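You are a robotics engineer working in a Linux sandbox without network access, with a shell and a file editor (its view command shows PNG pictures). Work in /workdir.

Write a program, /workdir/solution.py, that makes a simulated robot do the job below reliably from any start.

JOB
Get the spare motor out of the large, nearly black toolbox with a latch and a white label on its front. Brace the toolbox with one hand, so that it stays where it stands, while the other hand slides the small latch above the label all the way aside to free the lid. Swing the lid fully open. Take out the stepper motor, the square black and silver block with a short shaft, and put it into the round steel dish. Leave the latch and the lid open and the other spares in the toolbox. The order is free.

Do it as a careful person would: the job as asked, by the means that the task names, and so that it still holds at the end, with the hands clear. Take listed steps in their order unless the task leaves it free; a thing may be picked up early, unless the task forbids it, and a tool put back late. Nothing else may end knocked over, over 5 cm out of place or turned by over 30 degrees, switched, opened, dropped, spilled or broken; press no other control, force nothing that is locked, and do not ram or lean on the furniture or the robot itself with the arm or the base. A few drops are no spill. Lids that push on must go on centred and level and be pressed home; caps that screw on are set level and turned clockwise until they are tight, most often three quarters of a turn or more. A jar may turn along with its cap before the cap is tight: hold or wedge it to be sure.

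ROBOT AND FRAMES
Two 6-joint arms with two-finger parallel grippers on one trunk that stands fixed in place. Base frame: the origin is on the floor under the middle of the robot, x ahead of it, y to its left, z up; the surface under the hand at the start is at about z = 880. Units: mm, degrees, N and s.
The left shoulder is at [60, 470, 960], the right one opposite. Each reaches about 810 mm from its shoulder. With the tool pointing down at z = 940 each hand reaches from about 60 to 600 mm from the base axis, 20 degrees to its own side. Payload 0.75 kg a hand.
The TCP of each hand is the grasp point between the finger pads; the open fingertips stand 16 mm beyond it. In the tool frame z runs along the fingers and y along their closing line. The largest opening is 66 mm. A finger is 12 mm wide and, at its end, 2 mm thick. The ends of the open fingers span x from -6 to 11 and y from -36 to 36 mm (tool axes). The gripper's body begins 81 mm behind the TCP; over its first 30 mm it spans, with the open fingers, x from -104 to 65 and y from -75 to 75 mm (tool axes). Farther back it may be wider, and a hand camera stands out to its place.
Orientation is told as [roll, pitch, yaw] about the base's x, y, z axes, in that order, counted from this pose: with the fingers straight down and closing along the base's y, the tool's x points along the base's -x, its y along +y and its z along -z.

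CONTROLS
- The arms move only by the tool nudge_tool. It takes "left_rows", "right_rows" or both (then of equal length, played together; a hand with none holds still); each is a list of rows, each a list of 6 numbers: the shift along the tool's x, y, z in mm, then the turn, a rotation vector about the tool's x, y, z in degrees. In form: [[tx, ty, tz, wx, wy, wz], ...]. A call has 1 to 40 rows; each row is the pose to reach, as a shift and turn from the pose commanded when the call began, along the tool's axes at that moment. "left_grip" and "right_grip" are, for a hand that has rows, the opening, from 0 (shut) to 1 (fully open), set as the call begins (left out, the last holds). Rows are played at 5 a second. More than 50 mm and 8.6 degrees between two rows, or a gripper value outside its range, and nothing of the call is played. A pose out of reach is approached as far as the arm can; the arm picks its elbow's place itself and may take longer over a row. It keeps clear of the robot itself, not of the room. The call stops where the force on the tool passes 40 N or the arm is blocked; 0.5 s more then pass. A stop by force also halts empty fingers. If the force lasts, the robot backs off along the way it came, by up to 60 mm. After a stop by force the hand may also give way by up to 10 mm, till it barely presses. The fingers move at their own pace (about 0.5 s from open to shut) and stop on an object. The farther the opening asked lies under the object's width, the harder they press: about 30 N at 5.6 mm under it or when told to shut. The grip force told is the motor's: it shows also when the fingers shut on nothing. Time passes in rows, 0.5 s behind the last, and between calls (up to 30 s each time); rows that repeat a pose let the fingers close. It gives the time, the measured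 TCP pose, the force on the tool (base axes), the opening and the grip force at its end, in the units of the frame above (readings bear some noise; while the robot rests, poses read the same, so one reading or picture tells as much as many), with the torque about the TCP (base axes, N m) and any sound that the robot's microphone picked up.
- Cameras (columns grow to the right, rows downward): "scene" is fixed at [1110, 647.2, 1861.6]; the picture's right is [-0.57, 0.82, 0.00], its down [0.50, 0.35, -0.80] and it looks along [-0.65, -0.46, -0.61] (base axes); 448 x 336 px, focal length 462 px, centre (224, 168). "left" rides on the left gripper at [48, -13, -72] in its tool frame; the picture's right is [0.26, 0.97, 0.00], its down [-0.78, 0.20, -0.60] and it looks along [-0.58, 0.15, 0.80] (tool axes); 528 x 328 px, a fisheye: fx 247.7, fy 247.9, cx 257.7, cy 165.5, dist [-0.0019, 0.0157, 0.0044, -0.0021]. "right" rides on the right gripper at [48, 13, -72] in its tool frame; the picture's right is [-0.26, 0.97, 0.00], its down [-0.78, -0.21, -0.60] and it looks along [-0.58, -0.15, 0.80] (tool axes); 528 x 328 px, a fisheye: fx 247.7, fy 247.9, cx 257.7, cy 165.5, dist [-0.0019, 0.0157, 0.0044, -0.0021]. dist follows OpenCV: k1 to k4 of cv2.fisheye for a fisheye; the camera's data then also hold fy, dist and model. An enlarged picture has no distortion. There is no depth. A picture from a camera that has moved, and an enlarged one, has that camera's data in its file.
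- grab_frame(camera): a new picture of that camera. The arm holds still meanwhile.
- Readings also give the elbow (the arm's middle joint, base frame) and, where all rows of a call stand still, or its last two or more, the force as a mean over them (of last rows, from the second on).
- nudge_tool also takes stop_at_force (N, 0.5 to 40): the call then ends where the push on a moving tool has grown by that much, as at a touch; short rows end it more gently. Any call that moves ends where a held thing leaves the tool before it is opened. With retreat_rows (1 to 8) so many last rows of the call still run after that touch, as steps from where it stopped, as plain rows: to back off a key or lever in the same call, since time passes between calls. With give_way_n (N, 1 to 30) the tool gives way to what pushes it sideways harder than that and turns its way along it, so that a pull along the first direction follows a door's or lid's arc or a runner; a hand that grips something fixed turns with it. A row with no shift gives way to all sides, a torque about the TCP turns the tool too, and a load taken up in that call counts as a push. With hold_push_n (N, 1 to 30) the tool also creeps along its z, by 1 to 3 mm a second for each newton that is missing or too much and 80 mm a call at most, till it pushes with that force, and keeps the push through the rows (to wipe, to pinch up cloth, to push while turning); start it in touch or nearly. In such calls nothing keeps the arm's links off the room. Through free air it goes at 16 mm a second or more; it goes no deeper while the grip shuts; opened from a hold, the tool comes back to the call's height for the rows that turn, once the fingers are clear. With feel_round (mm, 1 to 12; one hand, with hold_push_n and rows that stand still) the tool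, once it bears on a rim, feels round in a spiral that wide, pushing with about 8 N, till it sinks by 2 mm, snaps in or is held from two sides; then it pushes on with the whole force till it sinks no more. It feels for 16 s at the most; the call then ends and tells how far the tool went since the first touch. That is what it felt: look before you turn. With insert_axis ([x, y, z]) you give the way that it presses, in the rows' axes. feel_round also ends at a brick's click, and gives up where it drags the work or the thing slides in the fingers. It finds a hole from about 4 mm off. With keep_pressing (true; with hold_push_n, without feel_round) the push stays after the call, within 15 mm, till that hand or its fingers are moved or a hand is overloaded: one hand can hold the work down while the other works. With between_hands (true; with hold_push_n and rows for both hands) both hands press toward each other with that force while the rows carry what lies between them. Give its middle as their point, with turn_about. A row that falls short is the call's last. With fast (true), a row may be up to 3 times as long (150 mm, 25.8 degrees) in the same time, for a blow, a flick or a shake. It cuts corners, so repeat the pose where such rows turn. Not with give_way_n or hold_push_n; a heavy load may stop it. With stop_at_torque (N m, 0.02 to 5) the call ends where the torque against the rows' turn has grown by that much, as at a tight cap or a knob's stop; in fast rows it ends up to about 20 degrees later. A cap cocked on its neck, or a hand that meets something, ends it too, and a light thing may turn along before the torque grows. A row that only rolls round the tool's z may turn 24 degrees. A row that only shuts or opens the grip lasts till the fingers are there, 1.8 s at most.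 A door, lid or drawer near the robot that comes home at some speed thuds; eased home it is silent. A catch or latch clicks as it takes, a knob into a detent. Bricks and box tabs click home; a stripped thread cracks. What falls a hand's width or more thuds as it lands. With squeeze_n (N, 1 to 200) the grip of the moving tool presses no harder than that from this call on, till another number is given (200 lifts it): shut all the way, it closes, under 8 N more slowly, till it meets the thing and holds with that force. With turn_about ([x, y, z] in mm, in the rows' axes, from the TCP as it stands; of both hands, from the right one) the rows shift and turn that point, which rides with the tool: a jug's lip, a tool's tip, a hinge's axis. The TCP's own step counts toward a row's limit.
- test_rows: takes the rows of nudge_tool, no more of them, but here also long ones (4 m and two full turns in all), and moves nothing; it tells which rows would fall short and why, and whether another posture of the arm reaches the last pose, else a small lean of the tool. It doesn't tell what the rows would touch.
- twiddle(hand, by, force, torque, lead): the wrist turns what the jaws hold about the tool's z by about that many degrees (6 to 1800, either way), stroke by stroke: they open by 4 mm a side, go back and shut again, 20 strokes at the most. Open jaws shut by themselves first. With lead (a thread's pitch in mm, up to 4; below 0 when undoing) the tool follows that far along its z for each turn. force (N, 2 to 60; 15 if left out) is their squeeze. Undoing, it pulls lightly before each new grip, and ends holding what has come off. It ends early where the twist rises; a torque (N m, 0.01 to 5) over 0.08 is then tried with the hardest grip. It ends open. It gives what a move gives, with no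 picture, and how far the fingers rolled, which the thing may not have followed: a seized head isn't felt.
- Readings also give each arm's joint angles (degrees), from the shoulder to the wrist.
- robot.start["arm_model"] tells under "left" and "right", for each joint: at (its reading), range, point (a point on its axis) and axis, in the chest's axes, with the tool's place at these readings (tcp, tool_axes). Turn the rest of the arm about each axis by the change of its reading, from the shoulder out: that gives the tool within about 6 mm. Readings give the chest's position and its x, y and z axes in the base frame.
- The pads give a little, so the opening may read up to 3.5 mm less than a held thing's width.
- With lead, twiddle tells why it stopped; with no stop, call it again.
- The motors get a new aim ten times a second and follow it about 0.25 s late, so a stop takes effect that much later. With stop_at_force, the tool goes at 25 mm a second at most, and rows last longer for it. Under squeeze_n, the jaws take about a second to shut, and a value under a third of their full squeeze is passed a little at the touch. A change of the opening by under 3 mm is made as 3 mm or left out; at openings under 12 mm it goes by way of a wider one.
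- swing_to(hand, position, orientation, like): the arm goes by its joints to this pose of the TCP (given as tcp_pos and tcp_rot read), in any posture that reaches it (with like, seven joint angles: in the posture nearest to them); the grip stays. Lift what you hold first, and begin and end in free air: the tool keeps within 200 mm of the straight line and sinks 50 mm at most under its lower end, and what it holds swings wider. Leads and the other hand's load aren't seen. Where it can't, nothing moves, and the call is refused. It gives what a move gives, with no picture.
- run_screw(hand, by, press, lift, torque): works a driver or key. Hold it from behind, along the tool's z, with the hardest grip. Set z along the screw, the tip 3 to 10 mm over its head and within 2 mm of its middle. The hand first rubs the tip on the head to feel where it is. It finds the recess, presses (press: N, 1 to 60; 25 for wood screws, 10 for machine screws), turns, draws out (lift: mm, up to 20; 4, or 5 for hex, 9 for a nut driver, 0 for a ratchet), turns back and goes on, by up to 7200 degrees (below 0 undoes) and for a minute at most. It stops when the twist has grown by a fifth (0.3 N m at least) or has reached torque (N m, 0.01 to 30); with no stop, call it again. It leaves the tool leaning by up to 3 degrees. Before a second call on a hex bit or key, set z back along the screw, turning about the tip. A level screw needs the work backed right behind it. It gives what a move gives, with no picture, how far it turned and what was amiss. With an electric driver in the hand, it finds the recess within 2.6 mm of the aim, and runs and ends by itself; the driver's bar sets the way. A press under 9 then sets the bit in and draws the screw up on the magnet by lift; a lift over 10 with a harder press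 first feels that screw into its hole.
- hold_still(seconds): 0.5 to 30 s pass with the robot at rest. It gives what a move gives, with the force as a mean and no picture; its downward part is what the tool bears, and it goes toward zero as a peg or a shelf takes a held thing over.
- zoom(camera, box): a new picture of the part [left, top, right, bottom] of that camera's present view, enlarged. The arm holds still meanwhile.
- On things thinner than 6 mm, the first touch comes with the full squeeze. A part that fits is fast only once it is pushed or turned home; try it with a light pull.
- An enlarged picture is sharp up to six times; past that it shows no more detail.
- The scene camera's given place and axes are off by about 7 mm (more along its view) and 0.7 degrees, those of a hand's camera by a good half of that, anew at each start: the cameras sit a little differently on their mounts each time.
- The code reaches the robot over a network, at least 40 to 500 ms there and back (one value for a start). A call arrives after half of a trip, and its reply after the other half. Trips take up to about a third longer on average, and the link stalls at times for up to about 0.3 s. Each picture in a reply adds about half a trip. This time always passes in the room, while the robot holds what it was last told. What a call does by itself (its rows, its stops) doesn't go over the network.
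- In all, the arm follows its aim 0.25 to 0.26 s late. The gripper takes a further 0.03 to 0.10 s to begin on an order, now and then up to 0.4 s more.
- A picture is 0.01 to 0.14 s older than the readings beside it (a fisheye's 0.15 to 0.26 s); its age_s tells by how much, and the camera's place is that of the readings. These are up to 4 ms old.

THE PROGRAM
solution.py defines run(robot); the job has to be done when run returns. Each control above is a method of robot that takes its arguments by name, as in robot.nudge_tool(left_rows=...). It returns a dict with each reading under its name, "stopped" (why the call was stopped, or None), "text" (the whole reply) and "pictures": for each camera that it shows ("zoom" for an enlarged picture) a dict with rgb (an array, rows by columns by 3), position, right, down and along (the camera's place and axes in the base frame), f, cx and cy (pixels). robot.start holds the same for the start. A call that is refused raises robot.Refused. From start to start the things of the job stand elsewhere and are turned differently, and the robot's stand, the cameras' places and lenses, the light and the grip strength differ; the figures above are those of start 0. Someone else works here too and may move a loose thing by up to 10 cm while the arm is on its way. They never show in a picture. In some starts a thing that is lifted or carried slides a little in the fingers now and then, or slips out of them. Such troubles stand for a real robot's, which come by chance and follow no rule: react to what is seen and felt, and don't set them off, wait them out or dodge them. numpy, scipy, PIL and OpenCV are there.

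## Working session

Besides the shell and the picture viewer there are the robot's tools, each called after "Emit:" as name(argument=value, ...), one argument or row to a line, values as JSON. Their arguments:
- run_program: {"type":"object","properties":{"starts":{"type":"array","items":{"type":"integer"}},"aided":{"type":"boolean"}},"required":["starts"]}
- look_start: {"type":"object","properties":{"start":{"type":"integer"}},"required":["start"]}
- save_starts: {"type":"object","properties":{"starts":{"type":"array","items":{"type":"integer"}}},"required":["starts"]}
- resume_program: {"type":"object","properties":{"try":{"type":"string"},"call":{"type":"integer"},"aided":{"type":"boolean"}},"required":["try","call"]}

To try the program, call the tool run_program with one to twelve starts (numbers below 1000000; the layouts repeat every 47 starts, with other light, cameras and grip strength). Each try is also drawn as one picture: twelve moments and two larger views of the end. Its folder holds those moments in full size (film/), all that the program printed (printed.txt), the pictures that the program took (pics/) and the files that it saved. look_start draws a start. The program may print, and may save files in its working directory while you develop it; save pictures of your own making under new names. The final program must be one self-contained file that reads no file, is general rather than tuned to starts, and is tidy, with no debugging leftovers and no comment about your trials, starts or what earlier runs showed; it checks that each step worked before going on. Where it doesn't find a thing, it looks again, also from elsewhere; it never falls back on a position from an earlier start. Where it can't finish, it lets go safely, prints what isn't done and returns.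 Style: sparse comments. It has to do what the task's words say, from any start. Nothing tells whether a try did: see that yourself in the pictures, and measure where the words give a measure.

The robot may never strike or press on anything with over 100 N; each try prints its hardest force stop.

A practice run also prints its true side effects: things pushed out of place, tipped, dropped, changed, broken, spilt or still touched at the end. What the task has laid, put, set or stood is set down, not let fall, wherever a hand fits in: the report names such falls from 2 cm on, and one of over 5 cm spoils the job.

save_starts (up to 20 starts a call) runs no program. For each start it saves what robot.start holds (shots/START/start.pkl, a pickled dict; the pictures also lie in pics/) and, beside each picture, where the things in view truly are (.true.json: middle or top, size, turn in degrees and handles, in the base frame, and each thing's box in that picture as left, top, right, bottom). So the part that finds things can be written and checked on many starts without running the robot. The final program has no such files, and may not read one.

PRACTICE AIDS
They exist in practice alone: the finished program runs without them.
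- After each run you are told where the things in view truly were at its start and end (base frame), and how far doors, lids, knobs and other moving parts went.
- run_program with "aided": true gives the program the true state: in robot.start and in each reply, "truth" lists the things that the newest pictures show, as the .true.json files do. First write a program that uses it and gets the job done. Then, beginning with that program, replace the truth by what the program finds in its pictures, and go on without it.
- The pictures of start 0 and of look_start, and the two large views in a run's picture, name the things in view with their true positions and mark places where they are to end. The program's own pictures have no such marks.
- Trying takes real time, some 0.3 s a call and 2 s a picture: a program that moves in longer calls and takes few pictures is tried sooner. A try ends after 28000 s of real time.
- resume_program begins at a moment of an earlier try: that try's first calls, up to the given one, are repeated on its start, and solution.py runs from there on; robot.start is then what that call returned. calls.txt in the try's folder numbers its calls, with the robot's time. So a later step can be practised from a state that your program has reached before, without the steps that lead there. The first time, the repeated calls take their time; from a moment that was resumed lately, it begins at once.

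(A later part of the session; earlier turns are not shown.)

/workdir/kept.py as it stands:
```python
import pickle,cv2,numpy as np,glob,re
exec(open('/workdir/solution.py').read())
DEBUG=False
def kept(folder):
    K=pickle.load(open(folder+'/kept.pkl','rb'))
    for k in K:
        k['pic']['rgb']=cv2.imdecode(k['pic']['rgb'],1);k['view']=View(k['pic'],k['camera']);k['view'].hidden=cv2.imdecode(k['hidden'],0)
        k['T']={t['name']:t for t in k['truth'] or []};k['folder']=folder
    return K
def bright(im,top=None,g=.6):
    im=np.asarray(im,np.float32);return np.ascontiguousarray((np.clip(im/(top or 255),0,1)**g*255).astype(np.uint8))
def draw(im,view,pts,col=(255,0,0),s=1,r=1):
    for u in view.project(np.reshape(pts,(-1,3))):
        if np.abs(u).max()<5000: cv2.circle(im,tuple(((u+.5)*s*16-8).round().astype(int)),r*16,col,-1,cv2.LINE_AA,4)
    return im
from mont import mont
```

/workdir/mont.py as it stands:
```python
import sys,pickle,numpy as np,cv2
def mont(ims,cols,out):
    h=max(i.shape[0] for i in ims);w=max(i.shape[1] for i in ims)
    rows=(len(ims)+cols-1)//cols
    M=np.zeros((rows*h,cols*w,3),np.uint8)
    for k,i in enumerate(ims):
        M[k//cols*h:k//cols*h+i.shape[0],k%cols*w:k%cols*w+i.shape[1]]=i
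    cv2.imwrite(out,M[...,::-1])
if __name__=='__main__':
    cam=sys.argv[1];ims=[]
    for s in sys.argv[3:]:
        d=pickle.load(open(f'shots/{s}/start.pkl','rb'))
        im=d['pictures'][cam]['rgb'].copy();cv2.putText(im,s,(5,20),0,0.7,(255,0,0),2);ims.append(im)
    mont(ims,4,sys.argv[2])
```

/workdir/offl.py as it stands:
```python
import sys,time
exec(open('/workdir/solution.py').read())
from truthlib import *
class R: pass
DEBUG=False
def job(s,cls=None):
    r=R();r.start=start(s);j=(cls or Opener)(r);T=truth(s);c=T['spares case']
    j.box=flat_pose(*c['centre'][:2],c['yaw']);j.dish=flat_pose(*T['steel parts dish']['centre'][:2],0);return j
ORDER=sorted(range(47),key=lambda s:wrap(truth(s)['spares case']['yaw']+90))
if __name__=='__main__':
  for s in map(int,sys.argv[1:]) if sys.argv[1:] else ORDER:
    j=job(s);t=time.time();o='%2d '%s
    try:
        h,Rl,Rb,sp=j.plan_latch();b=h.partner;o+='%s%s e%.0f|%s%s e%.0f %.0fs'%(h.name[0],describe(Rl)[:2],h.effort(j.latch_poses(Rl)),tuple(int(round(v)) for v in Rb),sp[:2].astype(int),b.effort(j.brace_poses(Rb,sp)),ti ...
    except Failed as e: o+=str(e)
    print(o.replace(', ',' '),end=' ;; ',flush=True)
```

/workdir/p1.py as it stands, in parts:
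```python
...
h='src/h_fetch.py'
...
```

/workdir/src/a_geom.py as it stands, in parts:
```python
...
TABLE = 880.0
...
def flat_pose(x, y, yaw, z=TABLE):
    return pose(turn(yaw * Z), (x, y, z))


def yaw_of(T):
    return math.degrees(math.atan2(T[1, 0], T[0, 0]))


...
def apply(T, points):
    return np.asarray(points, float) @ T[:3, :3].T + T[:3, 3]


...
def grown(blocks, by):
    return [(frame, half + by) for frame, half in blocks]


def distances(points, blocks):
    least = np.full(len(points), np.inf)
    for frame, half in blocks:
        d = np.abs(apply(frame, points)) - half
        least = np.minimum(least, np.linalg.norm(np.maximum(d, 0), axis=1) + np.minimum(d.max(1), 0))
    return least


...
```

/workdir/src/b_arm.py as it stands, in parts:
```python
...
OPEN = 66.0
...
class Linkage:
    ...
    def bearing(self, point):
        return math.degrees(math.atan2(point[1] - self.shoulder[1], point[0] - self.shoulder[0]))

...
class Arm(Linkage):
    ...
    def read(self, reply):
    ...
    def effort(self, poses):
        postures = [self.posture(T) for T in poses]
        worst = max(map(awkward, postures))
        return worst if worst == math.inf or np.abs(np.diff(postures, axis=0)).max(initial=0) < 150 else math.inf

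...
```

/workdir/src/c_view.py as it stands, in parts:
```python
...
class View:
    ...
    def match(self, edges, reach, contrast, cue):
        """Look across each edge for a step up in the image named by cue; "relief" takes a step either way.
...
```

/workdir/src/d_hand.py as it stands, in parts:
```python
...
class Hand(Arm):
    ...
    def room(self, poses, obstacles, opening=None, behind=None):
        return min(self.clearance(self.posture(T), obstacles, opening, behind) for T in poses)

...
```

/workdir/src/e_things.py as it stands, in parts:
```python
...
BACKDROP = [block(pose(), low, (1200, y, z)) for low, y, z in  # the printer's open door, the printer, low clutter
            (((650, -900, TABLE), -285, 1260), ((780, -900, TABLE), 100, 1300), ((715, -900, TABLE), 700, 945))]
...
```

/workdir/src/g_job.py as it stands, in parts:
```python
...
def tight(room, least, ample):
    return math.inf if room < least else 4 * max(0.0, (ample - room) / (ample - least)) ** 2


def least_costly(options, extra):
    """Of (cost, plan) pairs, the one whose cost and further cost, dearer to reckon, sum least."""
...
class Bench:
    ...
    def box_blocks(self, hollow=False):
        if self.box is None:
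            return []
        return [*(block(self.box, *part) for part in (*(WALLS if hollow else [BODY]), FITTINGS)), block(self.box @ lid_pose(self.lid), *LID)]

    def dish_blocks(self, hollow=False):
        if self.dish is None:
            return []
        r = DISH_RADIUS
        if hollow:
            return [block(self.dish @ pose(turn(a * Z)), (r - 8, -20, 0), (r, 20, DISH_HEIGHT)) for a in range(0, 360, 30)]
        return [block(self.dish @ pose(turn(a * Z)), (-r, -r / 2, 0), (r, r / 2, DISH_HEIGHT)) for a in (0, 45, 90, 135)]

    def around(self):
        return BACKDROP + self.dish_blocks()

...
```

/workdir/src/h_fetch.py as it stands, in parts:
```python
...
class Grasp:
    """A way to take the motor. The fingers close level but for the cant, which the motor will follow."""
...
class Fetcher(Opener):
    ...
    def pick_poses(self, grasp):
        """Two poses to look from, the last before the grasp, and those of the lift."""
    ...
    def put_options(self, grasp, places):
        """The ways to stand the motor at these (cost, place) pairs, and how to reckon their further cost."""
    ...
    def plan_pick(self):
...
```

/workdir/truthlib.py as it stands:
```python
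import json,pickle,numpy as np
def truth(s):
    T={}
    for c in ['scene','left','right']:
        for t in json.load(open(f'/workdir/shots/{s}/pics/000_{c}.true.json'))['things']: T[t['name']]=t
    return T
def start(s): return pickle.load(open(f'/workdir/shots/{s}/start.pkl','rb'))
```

```bash
cd /workdir && grep -v '^   latch' runs/042_start233/out.txt | cut -c1-190 | sed -n '25,130p'
```

```text
  anchor right [-2.  -1.7  0.2] [ 0.2  0.1 -0.3] 15 1
  offset 26.5 T 2 1 0 L26.0
== latched
plan to the lid's lip 0.7
== lid
lid right (90, 20, 90) -60
  anchor right [ 2.1  0.1 -3.8] [-0.   0.1 -0.3] 17 1
  anchor right [-1.8  0.5  0.5] [-0.2 -0.1 -0.2] 15 1
  anchor right [-0.8 -2.3  0.4] [-0.5  0.1  0. ] 15 1
   lid end [-59.7 -44.9  91.8]
== survey
  sight right [0.81, 0.66, 0.6, 0.61, 0.66, 0.84] [103, 64, 30, 30, -1, 46] ([411.0, -43.0, 852.0], 3)
  sight left [0.86, 0.82, 0.69, 0.68, 0.7, 0.82] [89, 121, 30, 26, 35, 99] ([428.0, -17.0, 876.0], 7)
  label 0.9 2 lid 96.0
  dish right 0.66 [322. 300. 858.]
  dish left 0.54 [325. 330. 868.]
  dish right 0.56 [754.  90. 883.]
  dish left 0.7 [325. 334. 879.]
SURVEY box [416. -26.] 6 dish [323. 317.] lid 96.0
== seek
plan to get a view 3.3
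  outline 0.78
  anchor right [7.5 4.3 5.3] [ 2.7 -0.5  1. ] 10 3
  motor 0.98 0 [-82.9 -21.8  38.6] 6
  body 0.76 [-83.1 -21.1  39. ]
plan to take the motor 15.4
== pick
pick right 22.0 (6, 90, 0) 7.0
  outline 0.66
  anchor right [-3.1 -1.1 -5. ] [ 0.3 -0.1  0.2] 6 3
  motor 0.89 0 [-83.4 -21.6  37.4] 6
  shift [0.3 0.6 1.6] 0.2
  motor 0.98 0 [-84.  -20.8  39.5] 6
  shift [ 1.  -0.1 -0.5] -0.3
  at grasp [0.3 0.9 0.7]
  width 4.1
== put
plan to set the motor down inf
plan to set the motor down 11.3
put (75, 90, 0) [ 311. -168.  937.]
  carry 20 [[341, -48, 1009], [341, -78, 1039], [341, -108, 1039], [341, -138, 1039], [341, -168, 1009], [310, -170, 973]]
  down [ 0.7  0.2 -1.2] 4.4
== seek
plan to get a view 1.3
  motor 0.98 0 [-114.9 -134.3   36.3] -20
plan to take the motor 13.3
== pick
pick right 58.0 (76, 75, 0) 9.6
  motor 0.98 0 [-121.  -132.5   32.4] -17
  shift [ 6.4 -1.2  3.6] -2.2
  motor 0.43 0 [ -92.4 -111.6   38.5] -6
Setback: the motor is not where it was
== survey
  sight right [0.78, 0.66, 0.59, 0.64, 0.63, 0.85] [100, 60, 26, 33, 38, 44] ([410.0, -47.0, 866.0], 4)
  sight left [0.85, 0.76, 0.65, 0.67, 0.74, 0.77] [89, 81, 27, 28, 98, 91] ([428.0, -17.0, 876.0], 7)
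  label 0.8 2 lid 96.0
  dish right 0.62 [322. 295. 860.]
  dish left 0.52 [322. 331. 878.]
  dish right 0.58 [757.  93. 880.]
  dish left 0.68 [324. 334. 880.]
  dish right 0.81 [328. 300. 858.]
  dish left 0.67 [321. 328. 886.]
SURVEY box [417. -25.] 6 dish [324. 314.] lid 96.0
== seek
plan to get a view 1.3
  motor 0.53 0 [-158.6 -235.4   36.4] -28
plan to get a view 3.4
  outline 0.78
  anchor right [8.7 5.  5.4] [ 2.7 -0.5  1.2] 11 3
  motor 0.46 0 [-84.6 -82.5  36.2] 0
plan to get a view 2.9
  outline 0.77
  anchor right [ 0.3  1.  -1.8] [-0.1  0.   0.3] 12 3
  motor 0.62 0 [-16.9  46.2  -1.9] 0
  body 0.69 [-35.9  57.3  39. ]
plan to take the motor inf
Setback: found no way to take the motor
== survey
  sight right [0.86, 0.78, 0.73, 0.53, 0.62, 0.88] [126, 112, 105, 12, 25, 72] ([410.0, -47.0, 863.0], 3)
  sight left [0.7, 0.59, 0.6, 0.49, 0.54, 0.54] [69, 52, 51, 39, 41, 18] ([451.0, -34.0, 849.0], 8)
  label 1.1 2 lid 96.0
  dish right 0.59 [322. 274. 871.]
  dish left 0.76 [327. 336. 869.]
SURVEY box [415. -24.] 5 dish [324. 305.] lid 96.0
== seek
plan to get a view 1.9
  motor 0.98 1 [-155.2 -238.2   40.2] -32
plan to take the motor 11.1
== pick
pick right 58.0 (153, 80, 0) 10.0
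  motor 0.98 1 [-162.4 -232.8   34.6] -32
  shift [ 9.2 -6.6  1.4] 0.3
  motor 0.98 1 [-151.9 -239.    34.8] -32
  shift [-1.8 -1.3  1.2] -0.3
  at grasp [ 0.  -2.5  1.3]
  width 34.5
== put
plan to set the motor down inf
plan to set the motor down 9.5
put (75, 80, 0) [ 310. -169.  907.]
  carry 25 [[284, -279, 947], [314, -249, 947], [314, -219, 947], [310, -170, 973]]
  down [ 1.3  0.9 -2.4] 34.5
== seek
plan to get a view 2.0
  motor 0.98 1 [-112.2 -142.3   35.5] -20
plan to take the motor 11.1
```

```bash
cd /workdir && cat sk.py; python3 sk.py 042_start273 | tr '\n' ' ' | cut -c1-1500; echo; grep '^   latch\|latch start\|REPLY' runs/042_start273/out.txt | cut -c1-110 | head -50
```

```text
import sys
exec(open('kept.py').read())
# usage: sk.py run:idx,idx ...   (no idx: list)
ims=[]
for a in sys.argv[1:]:
    f,_,ii=a.partition(':');K=kept('runs/'+f)
    if not ii:
        print(f,' '.join('%d:%s/%s'%(i,k['stage'][:4],k['hand'][0]) for i,k in enumerate(K[:90])));continue
    for i in map(int,ii.split(',')):
        k=K[i];v=k['view'];im=bright(v.rgb,g=.7);im[v.hidden>0]=im[v.hidden>0]*.75
        s=min(420/im.shape[1],300/im.shape[0]);im=cv2.resize(im,None,fx=s,fy=s,interpolation=cv2.INTER_AREA)
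        cv2.putText(im,'%s %d %s'%(f[9:],i,k['hand'][0]),(3,14),0,.5,(255,255,0),1);ims.append(im)
if ims: mont(ims,3,'v/a.png')
042_start273 0:surv/r 1:surv/l 2:surv/r 3:surv/l 4:surv/r 5:surv/l 6:surv/r 7:surv/l 8:latc/r 9:latc/l 10:latc/r 11:latc/r 12:latc/r 13:latc/r 14:latc/r 15:latc/r 16:surv/r 17:surv/l 18:surv/r 19:surv/l 20:surv/r 21:surv/l 22:surv/l 23:latc/r 24:latc/l 25:latc/r 26:latc/r 27:latc/r 28:lid/r 29:lid/r 30:lid/r 31:surv/r 32:surv/l 33:surv/r 34:surv/l 35:surv/r 36:surv/l 37:seek/r 38:seek/r 39:pick/r 40:pick/r 41:pick/r 42:surv/r 43:surv/l 44:surv/r 45:surv/l 46:surv/r 47:surv/l 48:seek/r 49:seek/r 50:pick/r 51:pick/r 52:pick/r 53:surv/r 54:surv/l 55:surv/r 56:surv/l 57:surv/r 58:surv/l 59:latc/r 60:latc/l 61:latc/r 62:latc/r 63:surv/r 64:surv/l 65:surv/r 66:surv/l 67:surv/r 68:surv/l 69:surv/r 70:surv/l 71:surv/r 72:surv/l 73:surv/r 74:surv/l 75:surv/r 76:surv/l 77:surv/r 78:surv/l 79:surv/r 80:surv/l 

REPLY left stopped in row 2 (left hand): the force on the tool passed its limit at 40 N (the readings are from
REPLY left stopped in row 2 (left hand): the force on the tool passed its limit at 40 N (the readings are from
  latch start [ -7.9 -74.7  84.7] 0.3 0.35
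   latch -7.5 -73.9 85.2 F0.1 r19 brace -0.3 0.6 -0.2 c3.0 p24 r19 T 0 0 0 L0.0
   latch -6.5 -73.9 84.9 F0.1 r22 brace -0.4 0.6 -0.2 c3.0 p24 r19 T 0 0 0 L0.0
   latch -5.5 -74.0 85.4 F0.1 r22 brace -0.4 0.6 -0.2 c3.0 p24 r20 T 0 0 0 L0.0
   latch -4.6 -73.1 85.2 F0.1 r21 brace -0.4 0.7 -0.2 c3.0 p24 r19 T 0 0 0 L0.0
   latch -3.3 -72.3 85.8 F0.1 r22 brace -0.5 0.8 -0.2 c3.0 p24 r18 T 0 0 0 L0.0
   latch -2.9 -72.1 84.0 F1.2 r26 brace -0.4 1.0 -0.1 c3.0 p24 r18 T 0 0 0 L0.0
   latch -2.7 -72.0 84.1 F3.1 r27 brace -0.5 1.0 -0.1 c3.0 p24 r19 T 0 0 0 L0.0
   latch -1.4 -72.4 84.1 F3.2 r29 brace -0.5 1.0 -0.2 c3.0 p24 r19 T 0 0 0 L1.2
   latch -0.9 -73.5 83.7 F3.8 r28 brace -0.4 1.1 -0.2 c3.0 p24 r20 T 0 0 0 L1.7
   latch 0.0 -73.0 83.8 F3.7 r28 brace -0.4 1.1 -0.2 c3.0 p24 r19 T 0 0 0 L2.4
   latch 1.6 -72.8 84.8 F3.2 r27 brace -0.4 1.2 -0.2 c3.0 p24 r19 T 0 0 0 L3.8
   latch 2.1 -72.6 84.5 F3.8 r29 brace -0.4 1.2 -0.2 c3.0 p24 r19 T 0 0 0 L4.3
   latch 2.1 -72.5 84.5 F4.9 r26 brace -0.3 1.3 -0.2 c3.0 p24 r19 T 0 0 0 L4.5
   latch 2.2 -72.4 84.7 F5.7 r22 brace -0.3 1.4 -0.2 c3.0 p24 r19 T 0 0 0 L4.6
   latch 3.2 -72.5 84.2 F5.7 r28 brace -0.3 1.4 -0.2 c3.0 p24 r19 T 0 0 1 L5.4
   latch 4.1 -73.0 85.0 F6.0 r29 brace -0.3 1.4 -0.2 c3.0 p24 r20 T 0 0 1 L6.3
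   latch 5.2 -73.4 84.8 F5.7 r28 brace -0.3 1.4 -0.1 c3.0 p24 r19 T 0 0 1 L7.2
   latch 8.0 -75.4 86.4 F1.4 r22 brace -0.3 1.4 -0.0 c3.0 p24 r19 T 0 0 1 L7.6
   latch 10.0 -74.9 86.3 F0.1 r22 brace -0.4 1.5 -0.0 c3.0 p24 r20 T 0 0 1 L7.6
   latch 11.1 -74.9 85.6 F0.1 r24 brace -0.4 1.5 -0.0 c3.0 p24 r19 T 0 1 1 L7.6
   latch 11.9 -74.9 85.2 F0.1 r24 brace -0.4 1.5 -0.0 c3.0 p24 r19 T -0 1 1 L7.6
   latch 13.2 -74.4 85.5 F0.1 r24 brace -0.5 1.5 -0.0 c3.0 p24 r20 T -0 1 1 L7.6
   latch 14.5 -74.1 85.2 F0.1 r24 brace -0.5 1.5 -0.0 c3.0 p24 r20 T -0 1 1 L7.6
   latch 16.6 -73.3 85.1 F0.1 r25 brace -0.5 1.5 -0.0 c3.0 p24 r19 T -0 1 1 L7.6
   latch 17.5 -72.6 85.2 F0.2 r25 brace -0.5 1.5 -0.0 c3.0 p24 r19 T -0 1 1 L7.6
   latch 17.4 -72.4 85.2 F2.2 r24 brace -0.6 1.6 -0.0 c3.0 p24 r19 T -0 1 1 L7.6
   latch 18.7 -72.5 87.7 F1.0 r5 brace -0.5 1.7 -0.0 c3.0 p24 r19 T -0 1 1 L7.6
   latch 18.9 -72.8 86.2 F1.1 r22 brace -0.5 1.7 -0.0 c3.0 p24 r20 T -0 1 1 L7.6
   latch 19.9 -73.0 84.9 F0.3 r24 brace -0.5 1.7 -0.0 c3.0 p24 r20 T -0 1 1 L7.6
   latch 20.8 -73.2 85.0 F0.1 r25 brace -0.6 1.8 -0.0 c3.0 p24 r20 T -0 1 1 L7.6
   latch 21.7 -73.0 84.2 F0.1 r26 brace -0.6 1.8 -0.0 c3.0 p24 r19 T -0 1 1 L7.6
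   latch 21.9 -73.0 84.4 F0.2 r23 brace -0.6 1.8 -0.0 c3.0 p24 r20 T -0 1 1 L7.6
   latch 23.0 -72.9 84.1 F0.1 r24 brace -0.6 1.8 -0.0 c3.0 p24 r18 T -0 1 1 L7.6
   latch 22.7 -72.4 84.7 F1.2 r25 brace -0.6 1.8 -0.0 c3.0 p24 r19 T -0 1 1 L7.6
   latch 22.6 -72.2 85.1 F2.2 r22 brace -0.5 2.0 -0.0 c3.0 p24 r20 T -0 1 1 L7.6
REPLY left stopped in row 2 (left hand): the force on the tool passed its limit at 40 N (the readings are from
  latch start [ -0.5 -74.6  85.9] 0.6 0.35
   latch 0.2 -73.9 86.7 F0.1 r21 brace -0.6 0.8 -0.1 c3.0 p22 r25 T -1 2 1 L7.6
   latch 1.2 -74.0 86.2 F0.1 r23 brace -0.7 0.8 -0.2 c3.0 p22 r24 T -1 2 1 L7.6
   latch 2.0 -72.9 85.3 F1.0 r22 brace -0.7 0.9 -0.2 c3.0 p22 r23 T -1 3 1 L7.6
   latch 3.0 -72.3 86.9 F0.8 r15 brace -0.8 1.0 -0.2 c3.0 p22 r23 T -1 3 1 L7.6
   latch 3.4 -72.5 86.7 F1.7 r23 brace -0.8 1.0 -0.2 c3.0 p22 r23 T -1 3 1 L7.6
   latch 4.4 -73.5 86.3 F2.9 r23 brace -0.8 1.1 -0.2 c3.0 p22 r22 T -1 3 1 L7.6
   latch 5.5 -73.6 85.8 F3.3 r30 brace -0.6 1.1 -0.2 c3.0 p22 r22 T -1 3 1 L8.2
   latch 5.7 -73.4 85.3 F4.7 r29 brace -0.7 1.3 -0.2 c3.0 p22 r22 T -1 3 1 L8.3
   latch 6.9 -72.5 86.7 F4.2 r20 brace -0.7 1.3 -0.2 c3.0 p22 r22 T -1 3 1 L9.5
   latch 8.8 -75.4 86.5 F2.0 r23 brace -0.8 1.3 -0.1 c3.0 p22 r21 T -1 3 1 L10.1
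```

```bash
cd /workdir && python3 sk.py 042_start273:38,40,41,51,52,55,56,53,54
```

```text
(no output)
```

View /workdir/v/a.png

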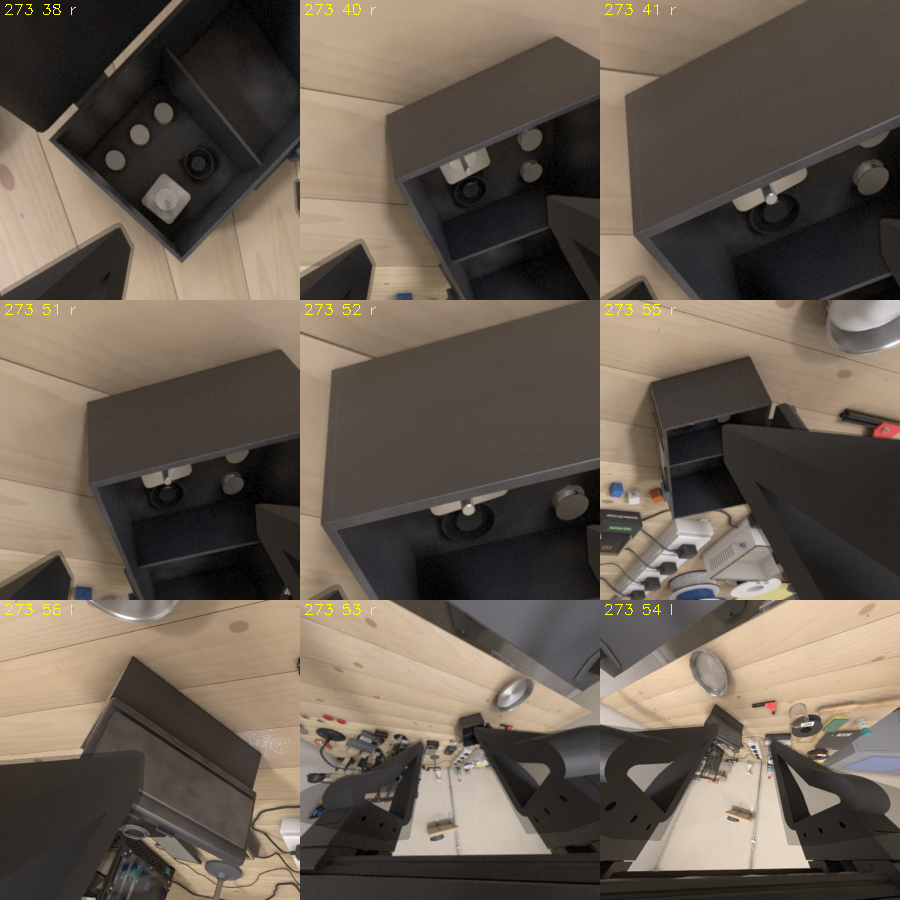

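```bash
cd /workdir && grep -v '^   latch' runs/042_start283/out.txt | cut -c1-150 | grep -v 'sight\|dish right\|dish left\|label' | head -90; echo ------; grep -v '^   latch' runs/042_start236/out.txt | cut -c1-130 | grep -v 'dish right\|dish left\|label' | head -100
```

```text
== survey
calib right [-2.3 -3.1 -0.1] [1.   0.21]
calib right [-2.6 -3.2 -0.3] [1. 1.]
calib left [0.9 0.6 1.5] [1. 1.]
SURVEY box [529. -96.] 4 dish [463. 229.] lid 0
plan to the latch with the toolbox braced 6.9
== latch
latch right (57, 31, 0) brace [-61.  32. -90.] [-72 -32 105]
  anchor right [ 19.9  23.5 -10.3] [-2.5  0.   6.3] 32 7
  outline 0.58
  outline 0.64
  anchor left [11.8 21.3 -8.4] [ 1.8 -0.9  1.7] 26 3
  brace [-60.  32. -90.] [-72 -22 105]
  anchor right [-0.2  0.8  1.4] [ 0.1 -0.2  0.4] 33 7
REPLY left stopped in row 2 (left hand): the force on the tool passed its limit at 40 N (the readings are from after the stop); the commanded pose is 
REPLY left stopped in row 3 (left hand): the force on the tool passed its limit at 40 N (the readings are from after the stop); the commanded pose is 
Setback: stopped in row 3 (left hand): the force on the tool passed its limit at 40 N (the readings are from after the stop); the commanded pose is no
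REPLY left stopped in row 3 (left hand): the force on the tool passed its limit at 40 N (the readings are from after the stop); the commanded pose is 
== survey
plan to get a view 1.2
  outline 0.76
  anchor right [ 32.1  26.2 -11.9] [-2.  -0.1  6. ] 43 6
  front 0.56
SURVEY box [532. -95.] 5 dish [480. 220.] lid 0
plan to the latch with the toolbox braced 7.4
== latch
latch right (57, 31, 0) brace [-61.  32.  90.] [-72 -32 105]
  anchor right [-5.5  3.1  1.6] [-0.3  0.2  0.7] 36 7
  outline 0.87
  anchor left [18.  22.4 -5.4] [1.9 0.  0.2] 29 2
  brace [-60.  32.  90.] [-72 -22 105]
  anchor right [-1.2  0.3  1.8] [-0.2 -0.3  0.1] 35 7
REPLY left stopped in row 3 (left hand): the force on the tool passed its limit at 40 N (the readings are from after the stop); the commanded pose is 
Setback: stopped in row 3 (left hand): the force on the tool passed its limit at 40 N (the readings are from after the stop); the commanded pose is no
== survey
plan to get a view 1.3
  outline 0.75
  anchor right [ 32.5  25.1 -12. ] [-2.1 -0.1  6.1] 43 6
  front 0.55
SURVEY box [532. -97.] 5 dish [480. 220.] lid 0
plan to the latch with the toolbox braced 8.0
== latch
latch right (57, 31, 0) brace [-61.  32.  90.] [-72 -22 105]
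  anchor right [-5.8  3.8  1.7] [-0.5  0.2  0.5] 36 7
  outline 0.87
  anchor left [17.4 21.7 -5.2] [1.9 0.1 0.5] 28 2
  brace [-61.  32.  90.] [-72 -22 105]
  anchor right [-0.7 -0.3  1.7] [ 0.1 -0.2  0.2] 35 7
REPLY left stopped in row 3 (left hand): the force on the tool passed its limit at 40 N (the readings are from after the stop); the commanded pose is 
Setback: stopped in row 3 (left hand): the force on the tool passed its limit at 40 N (the readings are from after the stop); the commanded pose is no
== survey
plan to get a view 1.6
  outline 0.67
  anchor right [ -4.8  11.7 -10.8] [-2.4  0.2  3.5] 17 4
  front 0.61
SURVEY box [ 503. -106.] 2 dish [465. 225.] lid 0
plan to the latch with the toolbox braced 5.4
== latch
latch right (71, 37, 0) brace [-59.  32.  90.] [-50 -22 105]
  anchor right [-5.5  3.1 -1.4] [-0.5 -0.  -0.2] 21 4
  outline 0.9
  anchor left [-12.2  14.2  -8.4] [ 1.7 -1.  -1.4] 21 2
  brace [-61.  32.  90.] [-80 -22 105]
  anchor right [ 0.4 -0.8  2.1] [ 0.1 -0.1  0.4] 21 5
   bear 28 [-1.   1.9 23.7] [-0.1  0.9 -2.2] T 0 0 0 L0.0
  anchor right [ 0.8 -0.2 -0. ] [0.2 0.1 0.3] 20 5
  offset 0.5 T 0 0 0 L0.0
== latched
  latch start [ -5.6 -76.4  83.8] 0.1 1.05
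  anchor right [-7.2 -4.6  0.1] [-0.1 -0.1 -2.5] 23 3
  offset 26.5 T 2 6 2 L26.0
== latched
plan to the lid's lip 1.1
== lid
lid right (82, 20, 90) -60
  anchor right [-2.7  1.9 -4.9] [0.1 0.6 0.1] 27 3
  anchor right [-0.2 -0.2  2.2] [0.  0.  0.4] 27 3
  anchor right [0.6 2.7 1.9] [-0.1 -0.4  0.6] 27 4
   lid end [-59.7 -44.5  91.8]
== survey
SURVEY box [509. -93.] 5 dish [464. 222.] lid 96.0
== seek
plan to get a view 2.9
  outline 0.76
  anchor right [-2.9 13.  -0.6] [-2.1 -2.2  1.8] 13 4
  motor 0.98 0 [-83.9 -21.6  39.4] 6
  body 0.81 [-83.1 -21.3  39. ]
plan to take the motor 7.2
== pick
pick right 16.0 (4, 90, 180) 9.4
------
== survey
calib right [-2.9  1.6 -1.6] [1.   0.21]
calib right [-2.8  1.6 -1.5] [1. 1.]
calib left [-3.5  2.8 -1.1] [1. 1.]
  sight right [0.83] [38] ([488.0, -100.0, 877.0], 1)
  sight left [0.92] [63] ([553.0, -101.0, 901.0], 5)
SURVEY box [529. -95.] 4 dish [437. 220.] lid 0
plan to the latch with the toolbox braced 6.9
== latch
latch right (57, 31, 0) brace [-61.  32. -90.] [-72 -32 105]
  anchor right [20.7 25.  -9. ] [-2.6 -0.5  6.1] 34 7
  outline 0.51
  outline 0.54
  outline 0.46
Setback: the toolbox is not where it was
== survey
  sight right [0.8] [37] ([488.0, -100.0, 876.0], 1)
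  sight left [0.9] [62] ([552.0, -100.0, 902.0], 5)
plan to get a view 1.4
  outline 0.8
  anchor right [ 28.2  26.6 -13. ] [-1.7  0.3  6.6] 41 7
  front 0.57
SURVEY box [530. -95.] 4 dish [437. 221.] lid 0
plan to the latch with the toolbox braced 7.1
== latch
latch right (64, 31, 0) brace [-61.  32. -90.] [-72 -32 105]
  anchor right [-5.2  3.1  2.7] [-0.7 -0.5 -0.4] 35 7
  outline 0.56
  outline 0.54
  outline 0.47
Setback: the toolbox is not where it was
== survey
  sight right [0.8] [35] ([488.0, -102.0, 878.0], 1)
  sight left [0.92] [66] ([554.0, -100.0, 900.0], 5)
plan to get a view 1.7
  outline 0.72
  anchor right [ 27.9  26.5 -12.5] [-1.6  0.   6.3] 40 7
  front 0.56
SURVEY box [531. -95.] 4 dish [463. 223.] lid 0
plan to the latch with the toolbox braced 7.3
== latch
latch right (57, 31, 0) brace [-60.  32.  90.] [-72 -22 105]
  anchor right [-3.7  4.2  3.7] [-0.8 -0.6 -0.1] 35 7
  outline 0.87
  anchor left [16.5 22.4 -8.3] [ 2.  -0.7  0.5] 29 2
  brace [-60.  32.  90.] [-72 -22 105]
  anchor right [-1.4 -0.1  0.9] [ 0.  -0.2  0.1] 34 7
   bear 28 [-11.8  19.2  17.9] [-0.4  1.2 -1.8] T 0 0 0 L0.0
  anchor right [0.4 0.5 0.1] [ 0.1  0.  -0. ] 35 7
  offset 0.5 T 0 0 0 L0.0
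== latched
REPLY left stopped in row 2 (left hand): the force on the tool passed its limit at 40 N (the readings are from after the stop); th
REPLY left stopped in row 2 (left hand): the force on the tool passed its limit at 40 N (the readings are from after the stop); th
   bear 24 [  6.1 -12.2  20.3] [-0.3  0.9 -1.7] T -1 1 0 L0.0
  anchor right [ 2.2 -0.7 -0. ] [-0.  -0.   0.2] 36 7
  offset 0.25 T -1 1 0 L0.0
== latched
  latch start [ -7.3 -74.7  85.1] -0.2 0.92
REPLY left stopped in row 2 (left hand): the force on the tool passed its limit at 40 N (the readings are from after the stop); th
   bear 22 [ 18.2 -27.1  22.9] [-0.4  0.8 -1.5] T 0 6 2 L26.0
  anchor right [-4.5 -4.  -0.1] [ 0.1  0.  -1.6] 30 5
  offset 26.75 T 0 6 2 L26.0
== latched
plan to the lid's lip 1.3
== lid
lid right (74, 20, 90) -48
  anchor right [-2.5 -0.7 -5.4] [-1.1  1.2 -0.1] 31 6
  anchor right [-1.7  0.1  1.9] [ 0.1 -0.2  0.3] 29 6
  anchor right [0.5 0.9 1.7] [ 0.2 -0.4  0.3] 28 6
   lid end [-48.4 -44.7  92.1]
== survey
  sight right [0.74, 0.61, 0.58, 0.56, 0.66, 0.73] [92, 55, 53, 23, 30, 32] ([495.0, -90.0, 854.0], 3)
  sight left [0.69, 0.63, 0.6, 0.56, 0.67, 0.57] [41, 15, 5, 4, 33, 7] ([554.0, -98.0, 895.0], 7)
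SURVEY box [527. -94.] 5 dish [461. 214.] lid 96.0
== seek
plan to get a view 2.6
  outline 0.76
  anchor right [20.3  7.7 -0.7] [-1.3 -1.6  4.1] 22 5
  motor 0.98 0 [-82.  -20.8  37.1] 7
  body 0.76 [-83.5 -20.   39. ]
plan to take the motor 5.4
== pick
pick right 22.0 (2, 85, 0) 7.7
  outline 0.62
  anchor right [-5.5  2.6  0.2] [-1.9 -2.6 -0.9] 18 6
  motor 0.88 0 [-83.4 -22.   39. ] 6
  shift [-0.3  2.   0. ] -0.6
  motor 0.94 0 [-83.5 -20.3  39.6] 5
  shift [-0.   0.3 -0.6] 0.5
  at grasp [ 0.5  0.  -0.2]
  width 4.1
== put
plan to set the motor down inf
plan to set the motor down 1.2
put (39, 77, 0) [307.  38. 939.]
  carry 15 [[452, -114, 1010], [422, -114, 1040], [392, -114, 1040], [362, -114, 1010], [332, -84, 980], [302, -54, 980], [302, -2
  down [ 2.6  1.1 -5.6] 4.1
== seek
plan to get a view 1.7
  motor 0.98 0 [-212.5  145.    40. ] 42
```

```bash
cd /workdir && grep -h REPLY runs/04*/out.txt runs/03*/out.txt | sed 's/[0-9.-]\+/N/g' | cut -c1-140 | sort | uniq -c | sort -rn | head; python3 sk.py 042_start236 | cut -c1-900; cat kept.py
```

```text
     40 REPLY left stopped in row N (left hand): the force on the tool passed its limit at N N (the readings are from after the stop); the commanded
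      3 REPLY right stopped in row N (right hand): the held thing left the tool; the commanded pose is now the measured one None N [N N N]
      3 REPLY left stopped in row N (left hand): the held thing left the tool; the commanded pose is now the measured one None N [ N N  N]
      2 REPLY right stopped in row N (right hand): the force on the tool passed its limit at N N (the readings are from after the stop); the command
      1 REPLY right stopped in row N (right hand): the held thing left the tool; the commanded pose is now the measured one None N [ N  N  N]
      1 REPLY left stopped in row N (left hand): the held thing left the tool; the commanded pose is now the measured one None N [N N N]
      1 REPLY left stopped in row N (left hand): the held thing left the tool; the commanded pose is now the measured one None N [ N N N]
      1 REPLY left stopped in row N (left hand): the held thing left the tool; the commanded pose is now the measured one None N [  N N   N]
042_start236 0:surv/r 1:surv/r 2:surv/l 3:surv/r 4:surv/l 5:surv/r 6:surv/l 7:surv/r 8:surv/l 9:latc/r 10:latc/l 11:latc/l 12:latc/l 13:surv/r 14:surv/l 15:surv/r 16:surv/l 17:surv/r 18:surv/l 19:surv/r 20:latc/r 21:latc/l 22:latc/l 23:latc/l 24:surv/r 25:surv/l 26:surv/r 27:surv/l 28:surv/r 29:surv/l 30:surv/r 31:latc/r 32:latc/l 33:latc/r 34:latc/r 35:latc/r 36:latc/r 37:lid/r 38:lid/r 39:lid/r 40:surv/r 41:surv/l 42:surv/r 43:surv/l 44:surv/r 45:surv/l 46:seek/r 47:seek/r 48:pick/r 49:pick/r 50:pick/r 51:seek/l 52:pick/l 53:pick/l 54:surv/r 55:surv/l 56:surv/r 57:surv/l 58:surv/r 59:surv/l 60:seek/l 61:pick/l 62:pick/l 63:put/l 64:seek/l 65:seek/l
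import pickle,cv2,numpy as np,glob,re
exec(open('/workdir/solution.py').read())
DEBUG=False
def kept(folder):
    K=pickle.load(open(folder+'/kept.pkl','rb'))
    for k in K:
        k['pic']['rgb']=cv2.imdecode(k['pic']['rgb'],1);k['view']=View(k['pic'],k['camera']);k['view'].hidden=cv2.imdecode(k['hidden'],0)
        k['T']={t['name']:t for t in k['truth'] or []};k['folder']=folder
    return K
def bright(im,top=None,g=.6):
    im=np.asarray(im,np.float32);return np.ascontiguousarray((np.clip(im/(top or 255),0,1)**g*255).astype(np.uint8))
def draw(im,view,pts,col=(255,0,0),s=1,r=1):
    for u in view.project(np.reshape(pts,(-1,3))):
        if np.abs(u).max()<5000: cv2.circle(im,tuple(((u+.5)*s*16-8).round().astype(int)),r*16,col,-1,cv2.LINE_AA,4)
    return im
from mont import mont
```

```bash
cd /workdir && python3 sk.py 042_start236:10,11,12,32,52,53; grep -v '^   latch' runs/042_start236/out.txt | cut -c1-130 | grep -v 'dish right\|dish left\|label' | sed -n '100,130p'
```

```text
  motor 0.98 0 [-212.5  145.    40. ] 42
plan to take the motor 0.5
== pick
pick left 58.0 (-133, 90, 0) 11.0
  motor 0.98 1 [-207.9  143.9   33. ] 41
  shift [-2.9  0.6  3. ] 0.5
  motor 0.25 0 [-183.3  136.5   36. ] 1
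Setback: the motor is not where it was
== survey
  sight right [0.79, 0.67, 0.67, 0.54, 0.71, 0.84] [132, 110, 74, 49, 48, 83] ([494.0, -83.0, 850.0], 2)
  sight left [0.6, 0.58, 0.61, 0.61, 0.61, 0.63] [31, 28, 33, 28, 26, 26] ([571.0, -94.0, 895.0], 8)
SURVEY box [505. -95.] 3 dish [429. 218.] lid 96.0
== seek
plan to get a view 1.7
  motor 0.85 0 [-213.5  212.4   36.1] -41
plan to take the motor 0.8
== pick
pick left 58.0 (-127, 90, 180) 11.0
  motor 0.98 1 [-203.2  213.1   33.1] -41
  shift [-10.1  -1.3   2.9] -0.0
  motor 0.98 1 [-214.9  212.5   34.2] -41
  shift [1.5 0.  1.8] 0.6
  at grasp [-0.2 -0.3  0.6]
  width 34.5
== put
plan to set the motor down 1.9
  carry 12 [[278, 106, 944], [308, 136, 944], [338, 136, 974], [368, 166, 1004], [398, 166, 1004], [429, 218, 996]]
  dish 0.73 [39. -3.  8.]
plan to set the motor down 0.8
put (-87, 90, 180) [469. 218. 918.]
  down [ 1.3 -1.8  4. ] 34.5
```

View /workdir/v/a.png

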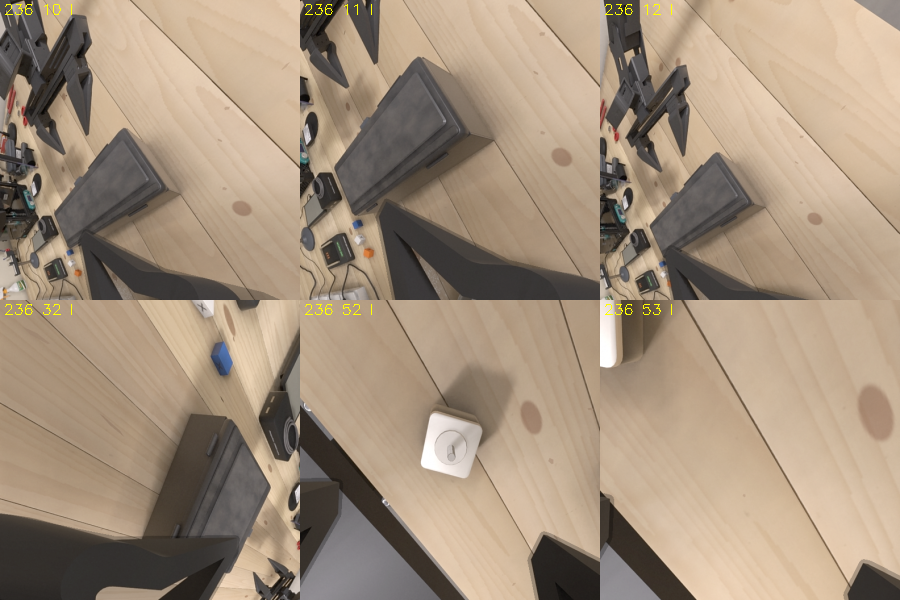

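```bash
cd /workdir && cat > t50.py <<'EOF'
import glob,re,numpy as np
rows=[]
for f in sorted(glob.glob('runs/03[0-9]_*/out.txt')+glob.glob('runs/04*/out.txt')):
    cur=[]
    for l in open(f):
        m=re.match(r'  sight (\w+) \[(.*?)\] \[(.*?)\]',l)
        if m and m[2].count(',')==5: cur.append([int(v) for v in m[3].split(',')] if m[3].count(',')==5 else [0]*6)
        if l.startswith('  label') and cur:
            e=np.maximum(cur,0).sum(0);rows.append((e[0]-e[5],e[0]-e[1:5].max(),f[5:-8],e.tolist(),l.split()[-1],len(cur)));cur=[]
rows.sort()
print(len(rows))
for r in rows[:16]: print(r)
print(np.percentile([r[0] for r in rows],[5,10,25,50,75]))
rows.sort(key=lambda r:r[1])
for r in rows[:12]: print(r)
EOF
python3 t50.py; cat offc.py
```

```text
93
(np.int64(-167), np.int64(-24), '038_start132', [110, 42, 120, 111, 134, 277], '0', 2)
(np.int64(-164), np.int64(-82), '038_start132', [22, 26, 98, 104, 98, 186], '0', 2)
(np.int64(-163), np.int64(-71), '038_start132', [14, 11, 58, 72, 85, 177], '0', 2)
(np.int64(-148), np.int64(-129), '038_start132', [35, 84, 164, 138, 135, 183], '0', 2)
(np.int64(-139), np.int64(3), '038_start132', [129, 70, 105, 51, 126, 268], '0', 2)
(np.int64(-134), np.int64(-135), '042_start273', [0, 19, 81, 75, 135, 134], '0', 2)
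(np.int64(-129), np.int64(32), '038_start132', [150, 86, 117, 72, 118, 279], '0', 2)
(np.int64(-125), np.int64(-71), '038_start132', [0, 0, 65, 61, 71, 125], '0', 2)
(np.int64(-112), np.int64(-65), '038_start132', [88, 132, 153, 119, 133, 200], '0', 2)
(np.int64(-103), np.int64(-18), '042_start273', [84, 53, 71, 102, 87, 187], '0', 2)
(np.int64(-96), np.int64(-69), '038_start132', [79, 87, 93, 129, 148, 175], '0', 2)
(np.int64(-63), np.int64(-7), '038_start132', [138, 145, 114, 124, 130, 201], '0', 2)
(np.int64(-62), np.int64(24), '042_start273', [129, 67, 78, 105, 92, 191], '0', 2)
(np.int64(-57), np.int64(-5), '038_start132', [142, 147, 87, 133, 129, 199], '0', 2)
(np.int64(-23), np.int64(-39), '042_start273', [147, 148, 186, 106, 120, 170], '0', 2)
(np.int64(8), np.int64(21), '041_start226', [271, 250, 107, 115, 188, 263], '96.0', 2)
[-136.  -101.6   47.    68.    85. ]
(np.int64(-134), np.int64(-135), '042_start273', [0, 19, 81, 75, 135, 134], '0', 2)
(np.int64(-148), np.int64(-129), '038_start132', [35, 84, 164, 138, 135, 183], '0', 2)
(np.int64(-164), np.int64(-82), '038_start132', [22, 26, 98, 104, 98, 186], '0', 2)
(np.int64(-163), np.int64(-71), '038_start132', [14, 11, 58, 72, 85, 177], '0', 2)
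(np.int64(-125), np.int64(-71), '038_start132', [0, 0, 65, 61, 71, 125], '0', 2)
(np.int64(-96), np.int64(-69), '038_start132', [79, 87, 93, 129, 148, 175], '0', 2)
(np.int64(-112), np.int64(-65), '038_start132', [88, 132, 153, 119, 133, 200], '0', 2)
(np.int64(-23), np.int64(-39), '042_start273', [147, 148, 186, 106, 120, 170], '0', 2)
(np.int64(-167), np.int64(-24), '038_start132', [110, 42, 120, 111, 134, 277], '0', 2)
(np.int64(-103), np.int64(-18), '042_start273', [84, 53, 71, 102, 87, 187], '0', 2)
(np.int64(-63), np.int64(-7), '038_start132', [138, 145, 114, 124, 130, 201], '0', 2)
(np.int64(-57), np.int64(-5), '038_start132', [142, 147, 87, 133, 129, 199], '0', 2)
exec(open('offl.py').read().split("if __name__")[0])
class V:
    woody=None
    def at(s,w,p,u): return np.ones(p.shape[:-1])
for s in map(int,sys.argv[1:]) if sys.argv[1:] else ORDER:
    j=job(s,Fetcher);j.lid=96;j.motor=j.box@flat_pose(-84,-21,6,39);j.views=[V()]
    jar=truth(s).get('glass wash jar');j.table_edge=jar['centre'][0]-330 if jar else 210
    print(s,end=' ')
    try:
      for leg in range(2):
        g=j.plan_pick();h=g.hand;P=j.pick_poses(g)
        for k in j.hands: k.q=PARKED.copy();k.reading=k.fk(k.q);k.opening=OPEN;k.cargo=k.cargo[:0]
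        h.q=h.posture(P[-1]);h.reading=h.fk(h.q);h.opening=0.;h.cargo=apply(g.held,MOTOR_HULL);j.grasp=g
        try: T=j.plan_put(g,j.dish_spots());o='D';goal=g.raised(T,85*Z)
        except Failed: T=j.plan_put(g,j.bare_spots());o='T%d,%d'%tuple(T[:2,3]);goal=g.raised(T,75*Z)
        out=[];h.drive=lambda path,load=None:out.extend(path);go=j.go;fb=[]
        j.go=lambda *a,**k:(fb.append(1),go(*a,**k))
        t=time.time();j.carry(goal);t=time.time()-t;j.go=go
        M=np.array([apply(h.fk(q)@g.held,MOTOR_MIDDLE) for q in out]);r=[h.clearance(q,j.obstacles(h)) for q in out]
        print(h.name[0],int(g.opening),g.dip,o,'GO' if fb else '','n%d z%d e%d r%d %.0fs'%(len(out),M[:,2].max()-898,M[:,0].min()-j.table_edge,min(r[3:]),t),end='; ',flush=True)
        if o=='D': break
        m=T@g.held;j.motor=flat_pose(*m[:2,3],yaw_of(m),916);j.grasp=None;h.cargo=h.cargo[:0]
    except Failed as e: print(e,end='')
    print()
```

```bash
cd /workdir && cat > t51.py <<'EOF'
exec(open('offl.py').read().split("if __name__")[0])
class V:
    woody=None
    def at(s,w,p,u): return np.ones(p.shape[:-1])
for s in map(int,sys.argv[1:]):
    j=job(s,Fetcher);j.lid=96;j.motor=j.box@flat_pose(-84,-21,6,39);j.views=[V()]
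    jar=truth(s).get('glass wash jar');j.table_edge=jar['centre'][0]-330 if jar else 210
    g=j.plan_pick();print(s,j.box[:2,3],yaw_of(j.box),j.dish[:2,3],j.table_edge,g.hand.name,g.dip,g.roll)
    things=grown(j.box_blocks(True),12)+BACKDROP+grown(j.dish_blocks(True),12)
    ys=range(-200,171,30);print('    ',' '.join('%8d'%y for y in ys))
    for x in range(250,461,30):
        o=[]
        for y in ys:
            p=np.array([x,y,TABLE]);r=distances([p+20*Z],j.box_blocks()+j.around())[0]
            if r<30: o.append('       .');continue
            put=least_costly(*j.put_options(g,[(0,p)]))[0]
            j.motor=flat_pose(x,y,0,916);h=j.left;best=math.inf
            for dip,roll,aside,cant in itertools.product(range(90,44,-5),(0,180),(-30,0,30),(0,)):
                G=Grasp(h,j.motor,22.,apply(j.motor,12*Z),h.bearing(p)+aside,dip,roll,cant)
                c=((90-dip)/32)**2+.5*h.effort([G.pose])
                if c>best: continue
                P=j.pick_poses(G);c+=.5*h.effort(P)
                if c>best: continue
                best=min(best,c+tight(h.room([G.pose],things,22),1,10)+tight(h.room(P[2:],things,22),1,6)+tight(h.room(P[:2],things,OPEN),5,18))
            o.append('%3.0f/%-4.0f'%(put,best))
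        print('%4d'%x,' '.join(o))
EOF
(python3 t51.py 45 > /tmp/a1 & python3 t51.py 2 > /tmp/a2; wait); cat /tmp/a1 /tmp/a2; grep -h "^put\|^pick\|^plan to take\|^plan to set" runs/042_start237/out.txt runs/042_start260/out.txt
```

```text
45 [406. -31.] 5.0 [317. 326.] 210.0 right 90 0
         -200     -170     -140     -110      -80      -50      -20       10       40       70      100      130      160
2 [439. -57.] 19.0 [288. 200.] 210.0 right 90 0
         -200     -170     -140     -110      -80      -50      -20       10       40       70      100      130      160
plan to take the motor 13.1
pick right 22.0 (19, 90, 180) 6.6
plan to set the motor down inf
plan to set the motor down 8.9
put (31, 90, 180) [ 278. -141.  937.]
plan to take the motor 2.3
pick left 22.0 (-50, 55, 180) 25.8
plan to set the motor down 0.2
plan to set the motor down 0.1
put (-22, 55, 180) [299. 206. 945.]
plan to take the motor 11.5
pick right 16.0 (132, 74, -159) 5.6
plan to set the motor down 9.4
plan to set the motor down 7.0
put (41, 60, 180) [316. 118. 949.]AttributeError: 'NoneType' object has no attribute 'radians'

The above exception was the direct cause of the following exception:

Traceback (most recent call last):
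  File "/workdir/t51.py", line 24, in <module>
    best=min(best,c+tight(h.room([G.pose],things,22),1,10)+tight(h.room(P[2:],things,22),1,6)+tight(h.room(P[:2],things,OPEN),5,18))
                          ~~~~~~^^^^^^^^^^^^^^^^^^^^
  File "<string>", line 664, in room
  File "<string>", line 664, in <genexpr>
  File "<string>", line 656, in clearance
  File "<string>", line 205, in links
TypeError: loop of ufunc does not support argument 0 of type NoneType which has no callable radians method
AttributeError: 'NoneType' object has no attribute 'radians'

The above exception was the direct cause of the following exception:

Traceback (most recent call last):
  File "/workdir/t51.py", line 24, in <module>
    best=min(best,c+tight(h.room([G.pose],things,22),1,10)+tight(h.room(P[2:],things,22),1,6)+tight(h.room(P[:2],things,OPEN),5,18))
                          ~~~~~~^^^^^^^^^^^^^^^^^^^^
  File "<string>", line 664, in room
  File "<string>", line 664, in <genexpr>
  File "<string>", line 656, in clearance
  File "<string>", line 205, in links
TypeError: loop of ufunc does not support argument 0 of type NoneType which has no callable radians method
```

```bash
cd /workdir && sed -i 's/if c>best: continue/if c>=best: continue/' t51.py && (python3 t51.py 45 > /tmp/a1 & python3 t51.py 2 > /tmp/a2; wait); cat /tmp/a1 /tmp/a2
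```

```text
45 [406. -31.] 5.0 [317. 326.] 210.0 right 90 0
         -200     -170     -140     -110      -80      -50      -20       10       40       70      100      130      160
 250   0/3      0/2      1/1      2/1      2/1      3/2      6/2    inf/2    inf/2    inf/1     12/1    inf/0    inf/0   
 280   0/11     1/4      3/inf         .        .        .        .        .        . inf/5    inf/1    inf/0    inf/0   
 310   0/inf    1/inf    5/inf         .        .        .        .        .        . inf/inf  inf/1    inf/0    inf/0   
 340   0/inf    1/inf    8/inf         .        .        .        .        .        . inf/inf  inf/1    inf/0    inf/0   
 370   0/inf    1/inf    6/inf         .        .        .        .        .        . inf/inf  inf/1    inf/0    inf/0   
 400   0/inf    1/inf    5/inf         .        .        .        .        .        . inf/inf  inf/1    inf/0    inf/0   
 430   0/inf    1/inf    4/inf         .        .        .        .        .        . inf/inf  inf/1    inf/0    inf/0   
 460   0/inf    1/inf    4/inf         .        .        .        .        .        .        . inf/1    inf/0    inf/0   
2 [439. -57.] 19.0 [288. 200.] 210.0 right 90 0
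         -200     -170     -140     -110      -80      -50      -20       10       40       70      100      130      160
 250   0/3      0/2      0/1      1/1      3/1      6/1    inf/1    inf/1      5/0      6/0           .        .        .
 280   0/8      0/2      1/1      2/inf    5/inf  inf/9    inf/inf  inf/2    inf/1    inf/0           .        .        .
 310   1/inf    2/5      5/inf         .        .        .        . inf/inf  inf/1    inf/0           .        .        .
 340   2/inf         .        .        .        .        .        .        . inf/3    inf/0           .        .        .
 370   3/inf         .        .        .        .        .        .        . inf/7    inf/1    inf/0    inf/1           .
 400   3/inf    9/inf         .        .        .        .        .        . inf/inf  inf/1    inf/0    inf/0    inf/0   
 430   2/inf    8/inf         .        .        .        .        .        .        . inf/1    inf/0    inf/0    inf/0   
 460   1/inf    6/inf         .        .        .        .        .        .        . inf/3    inf/1    inf/0    inf/0   
```

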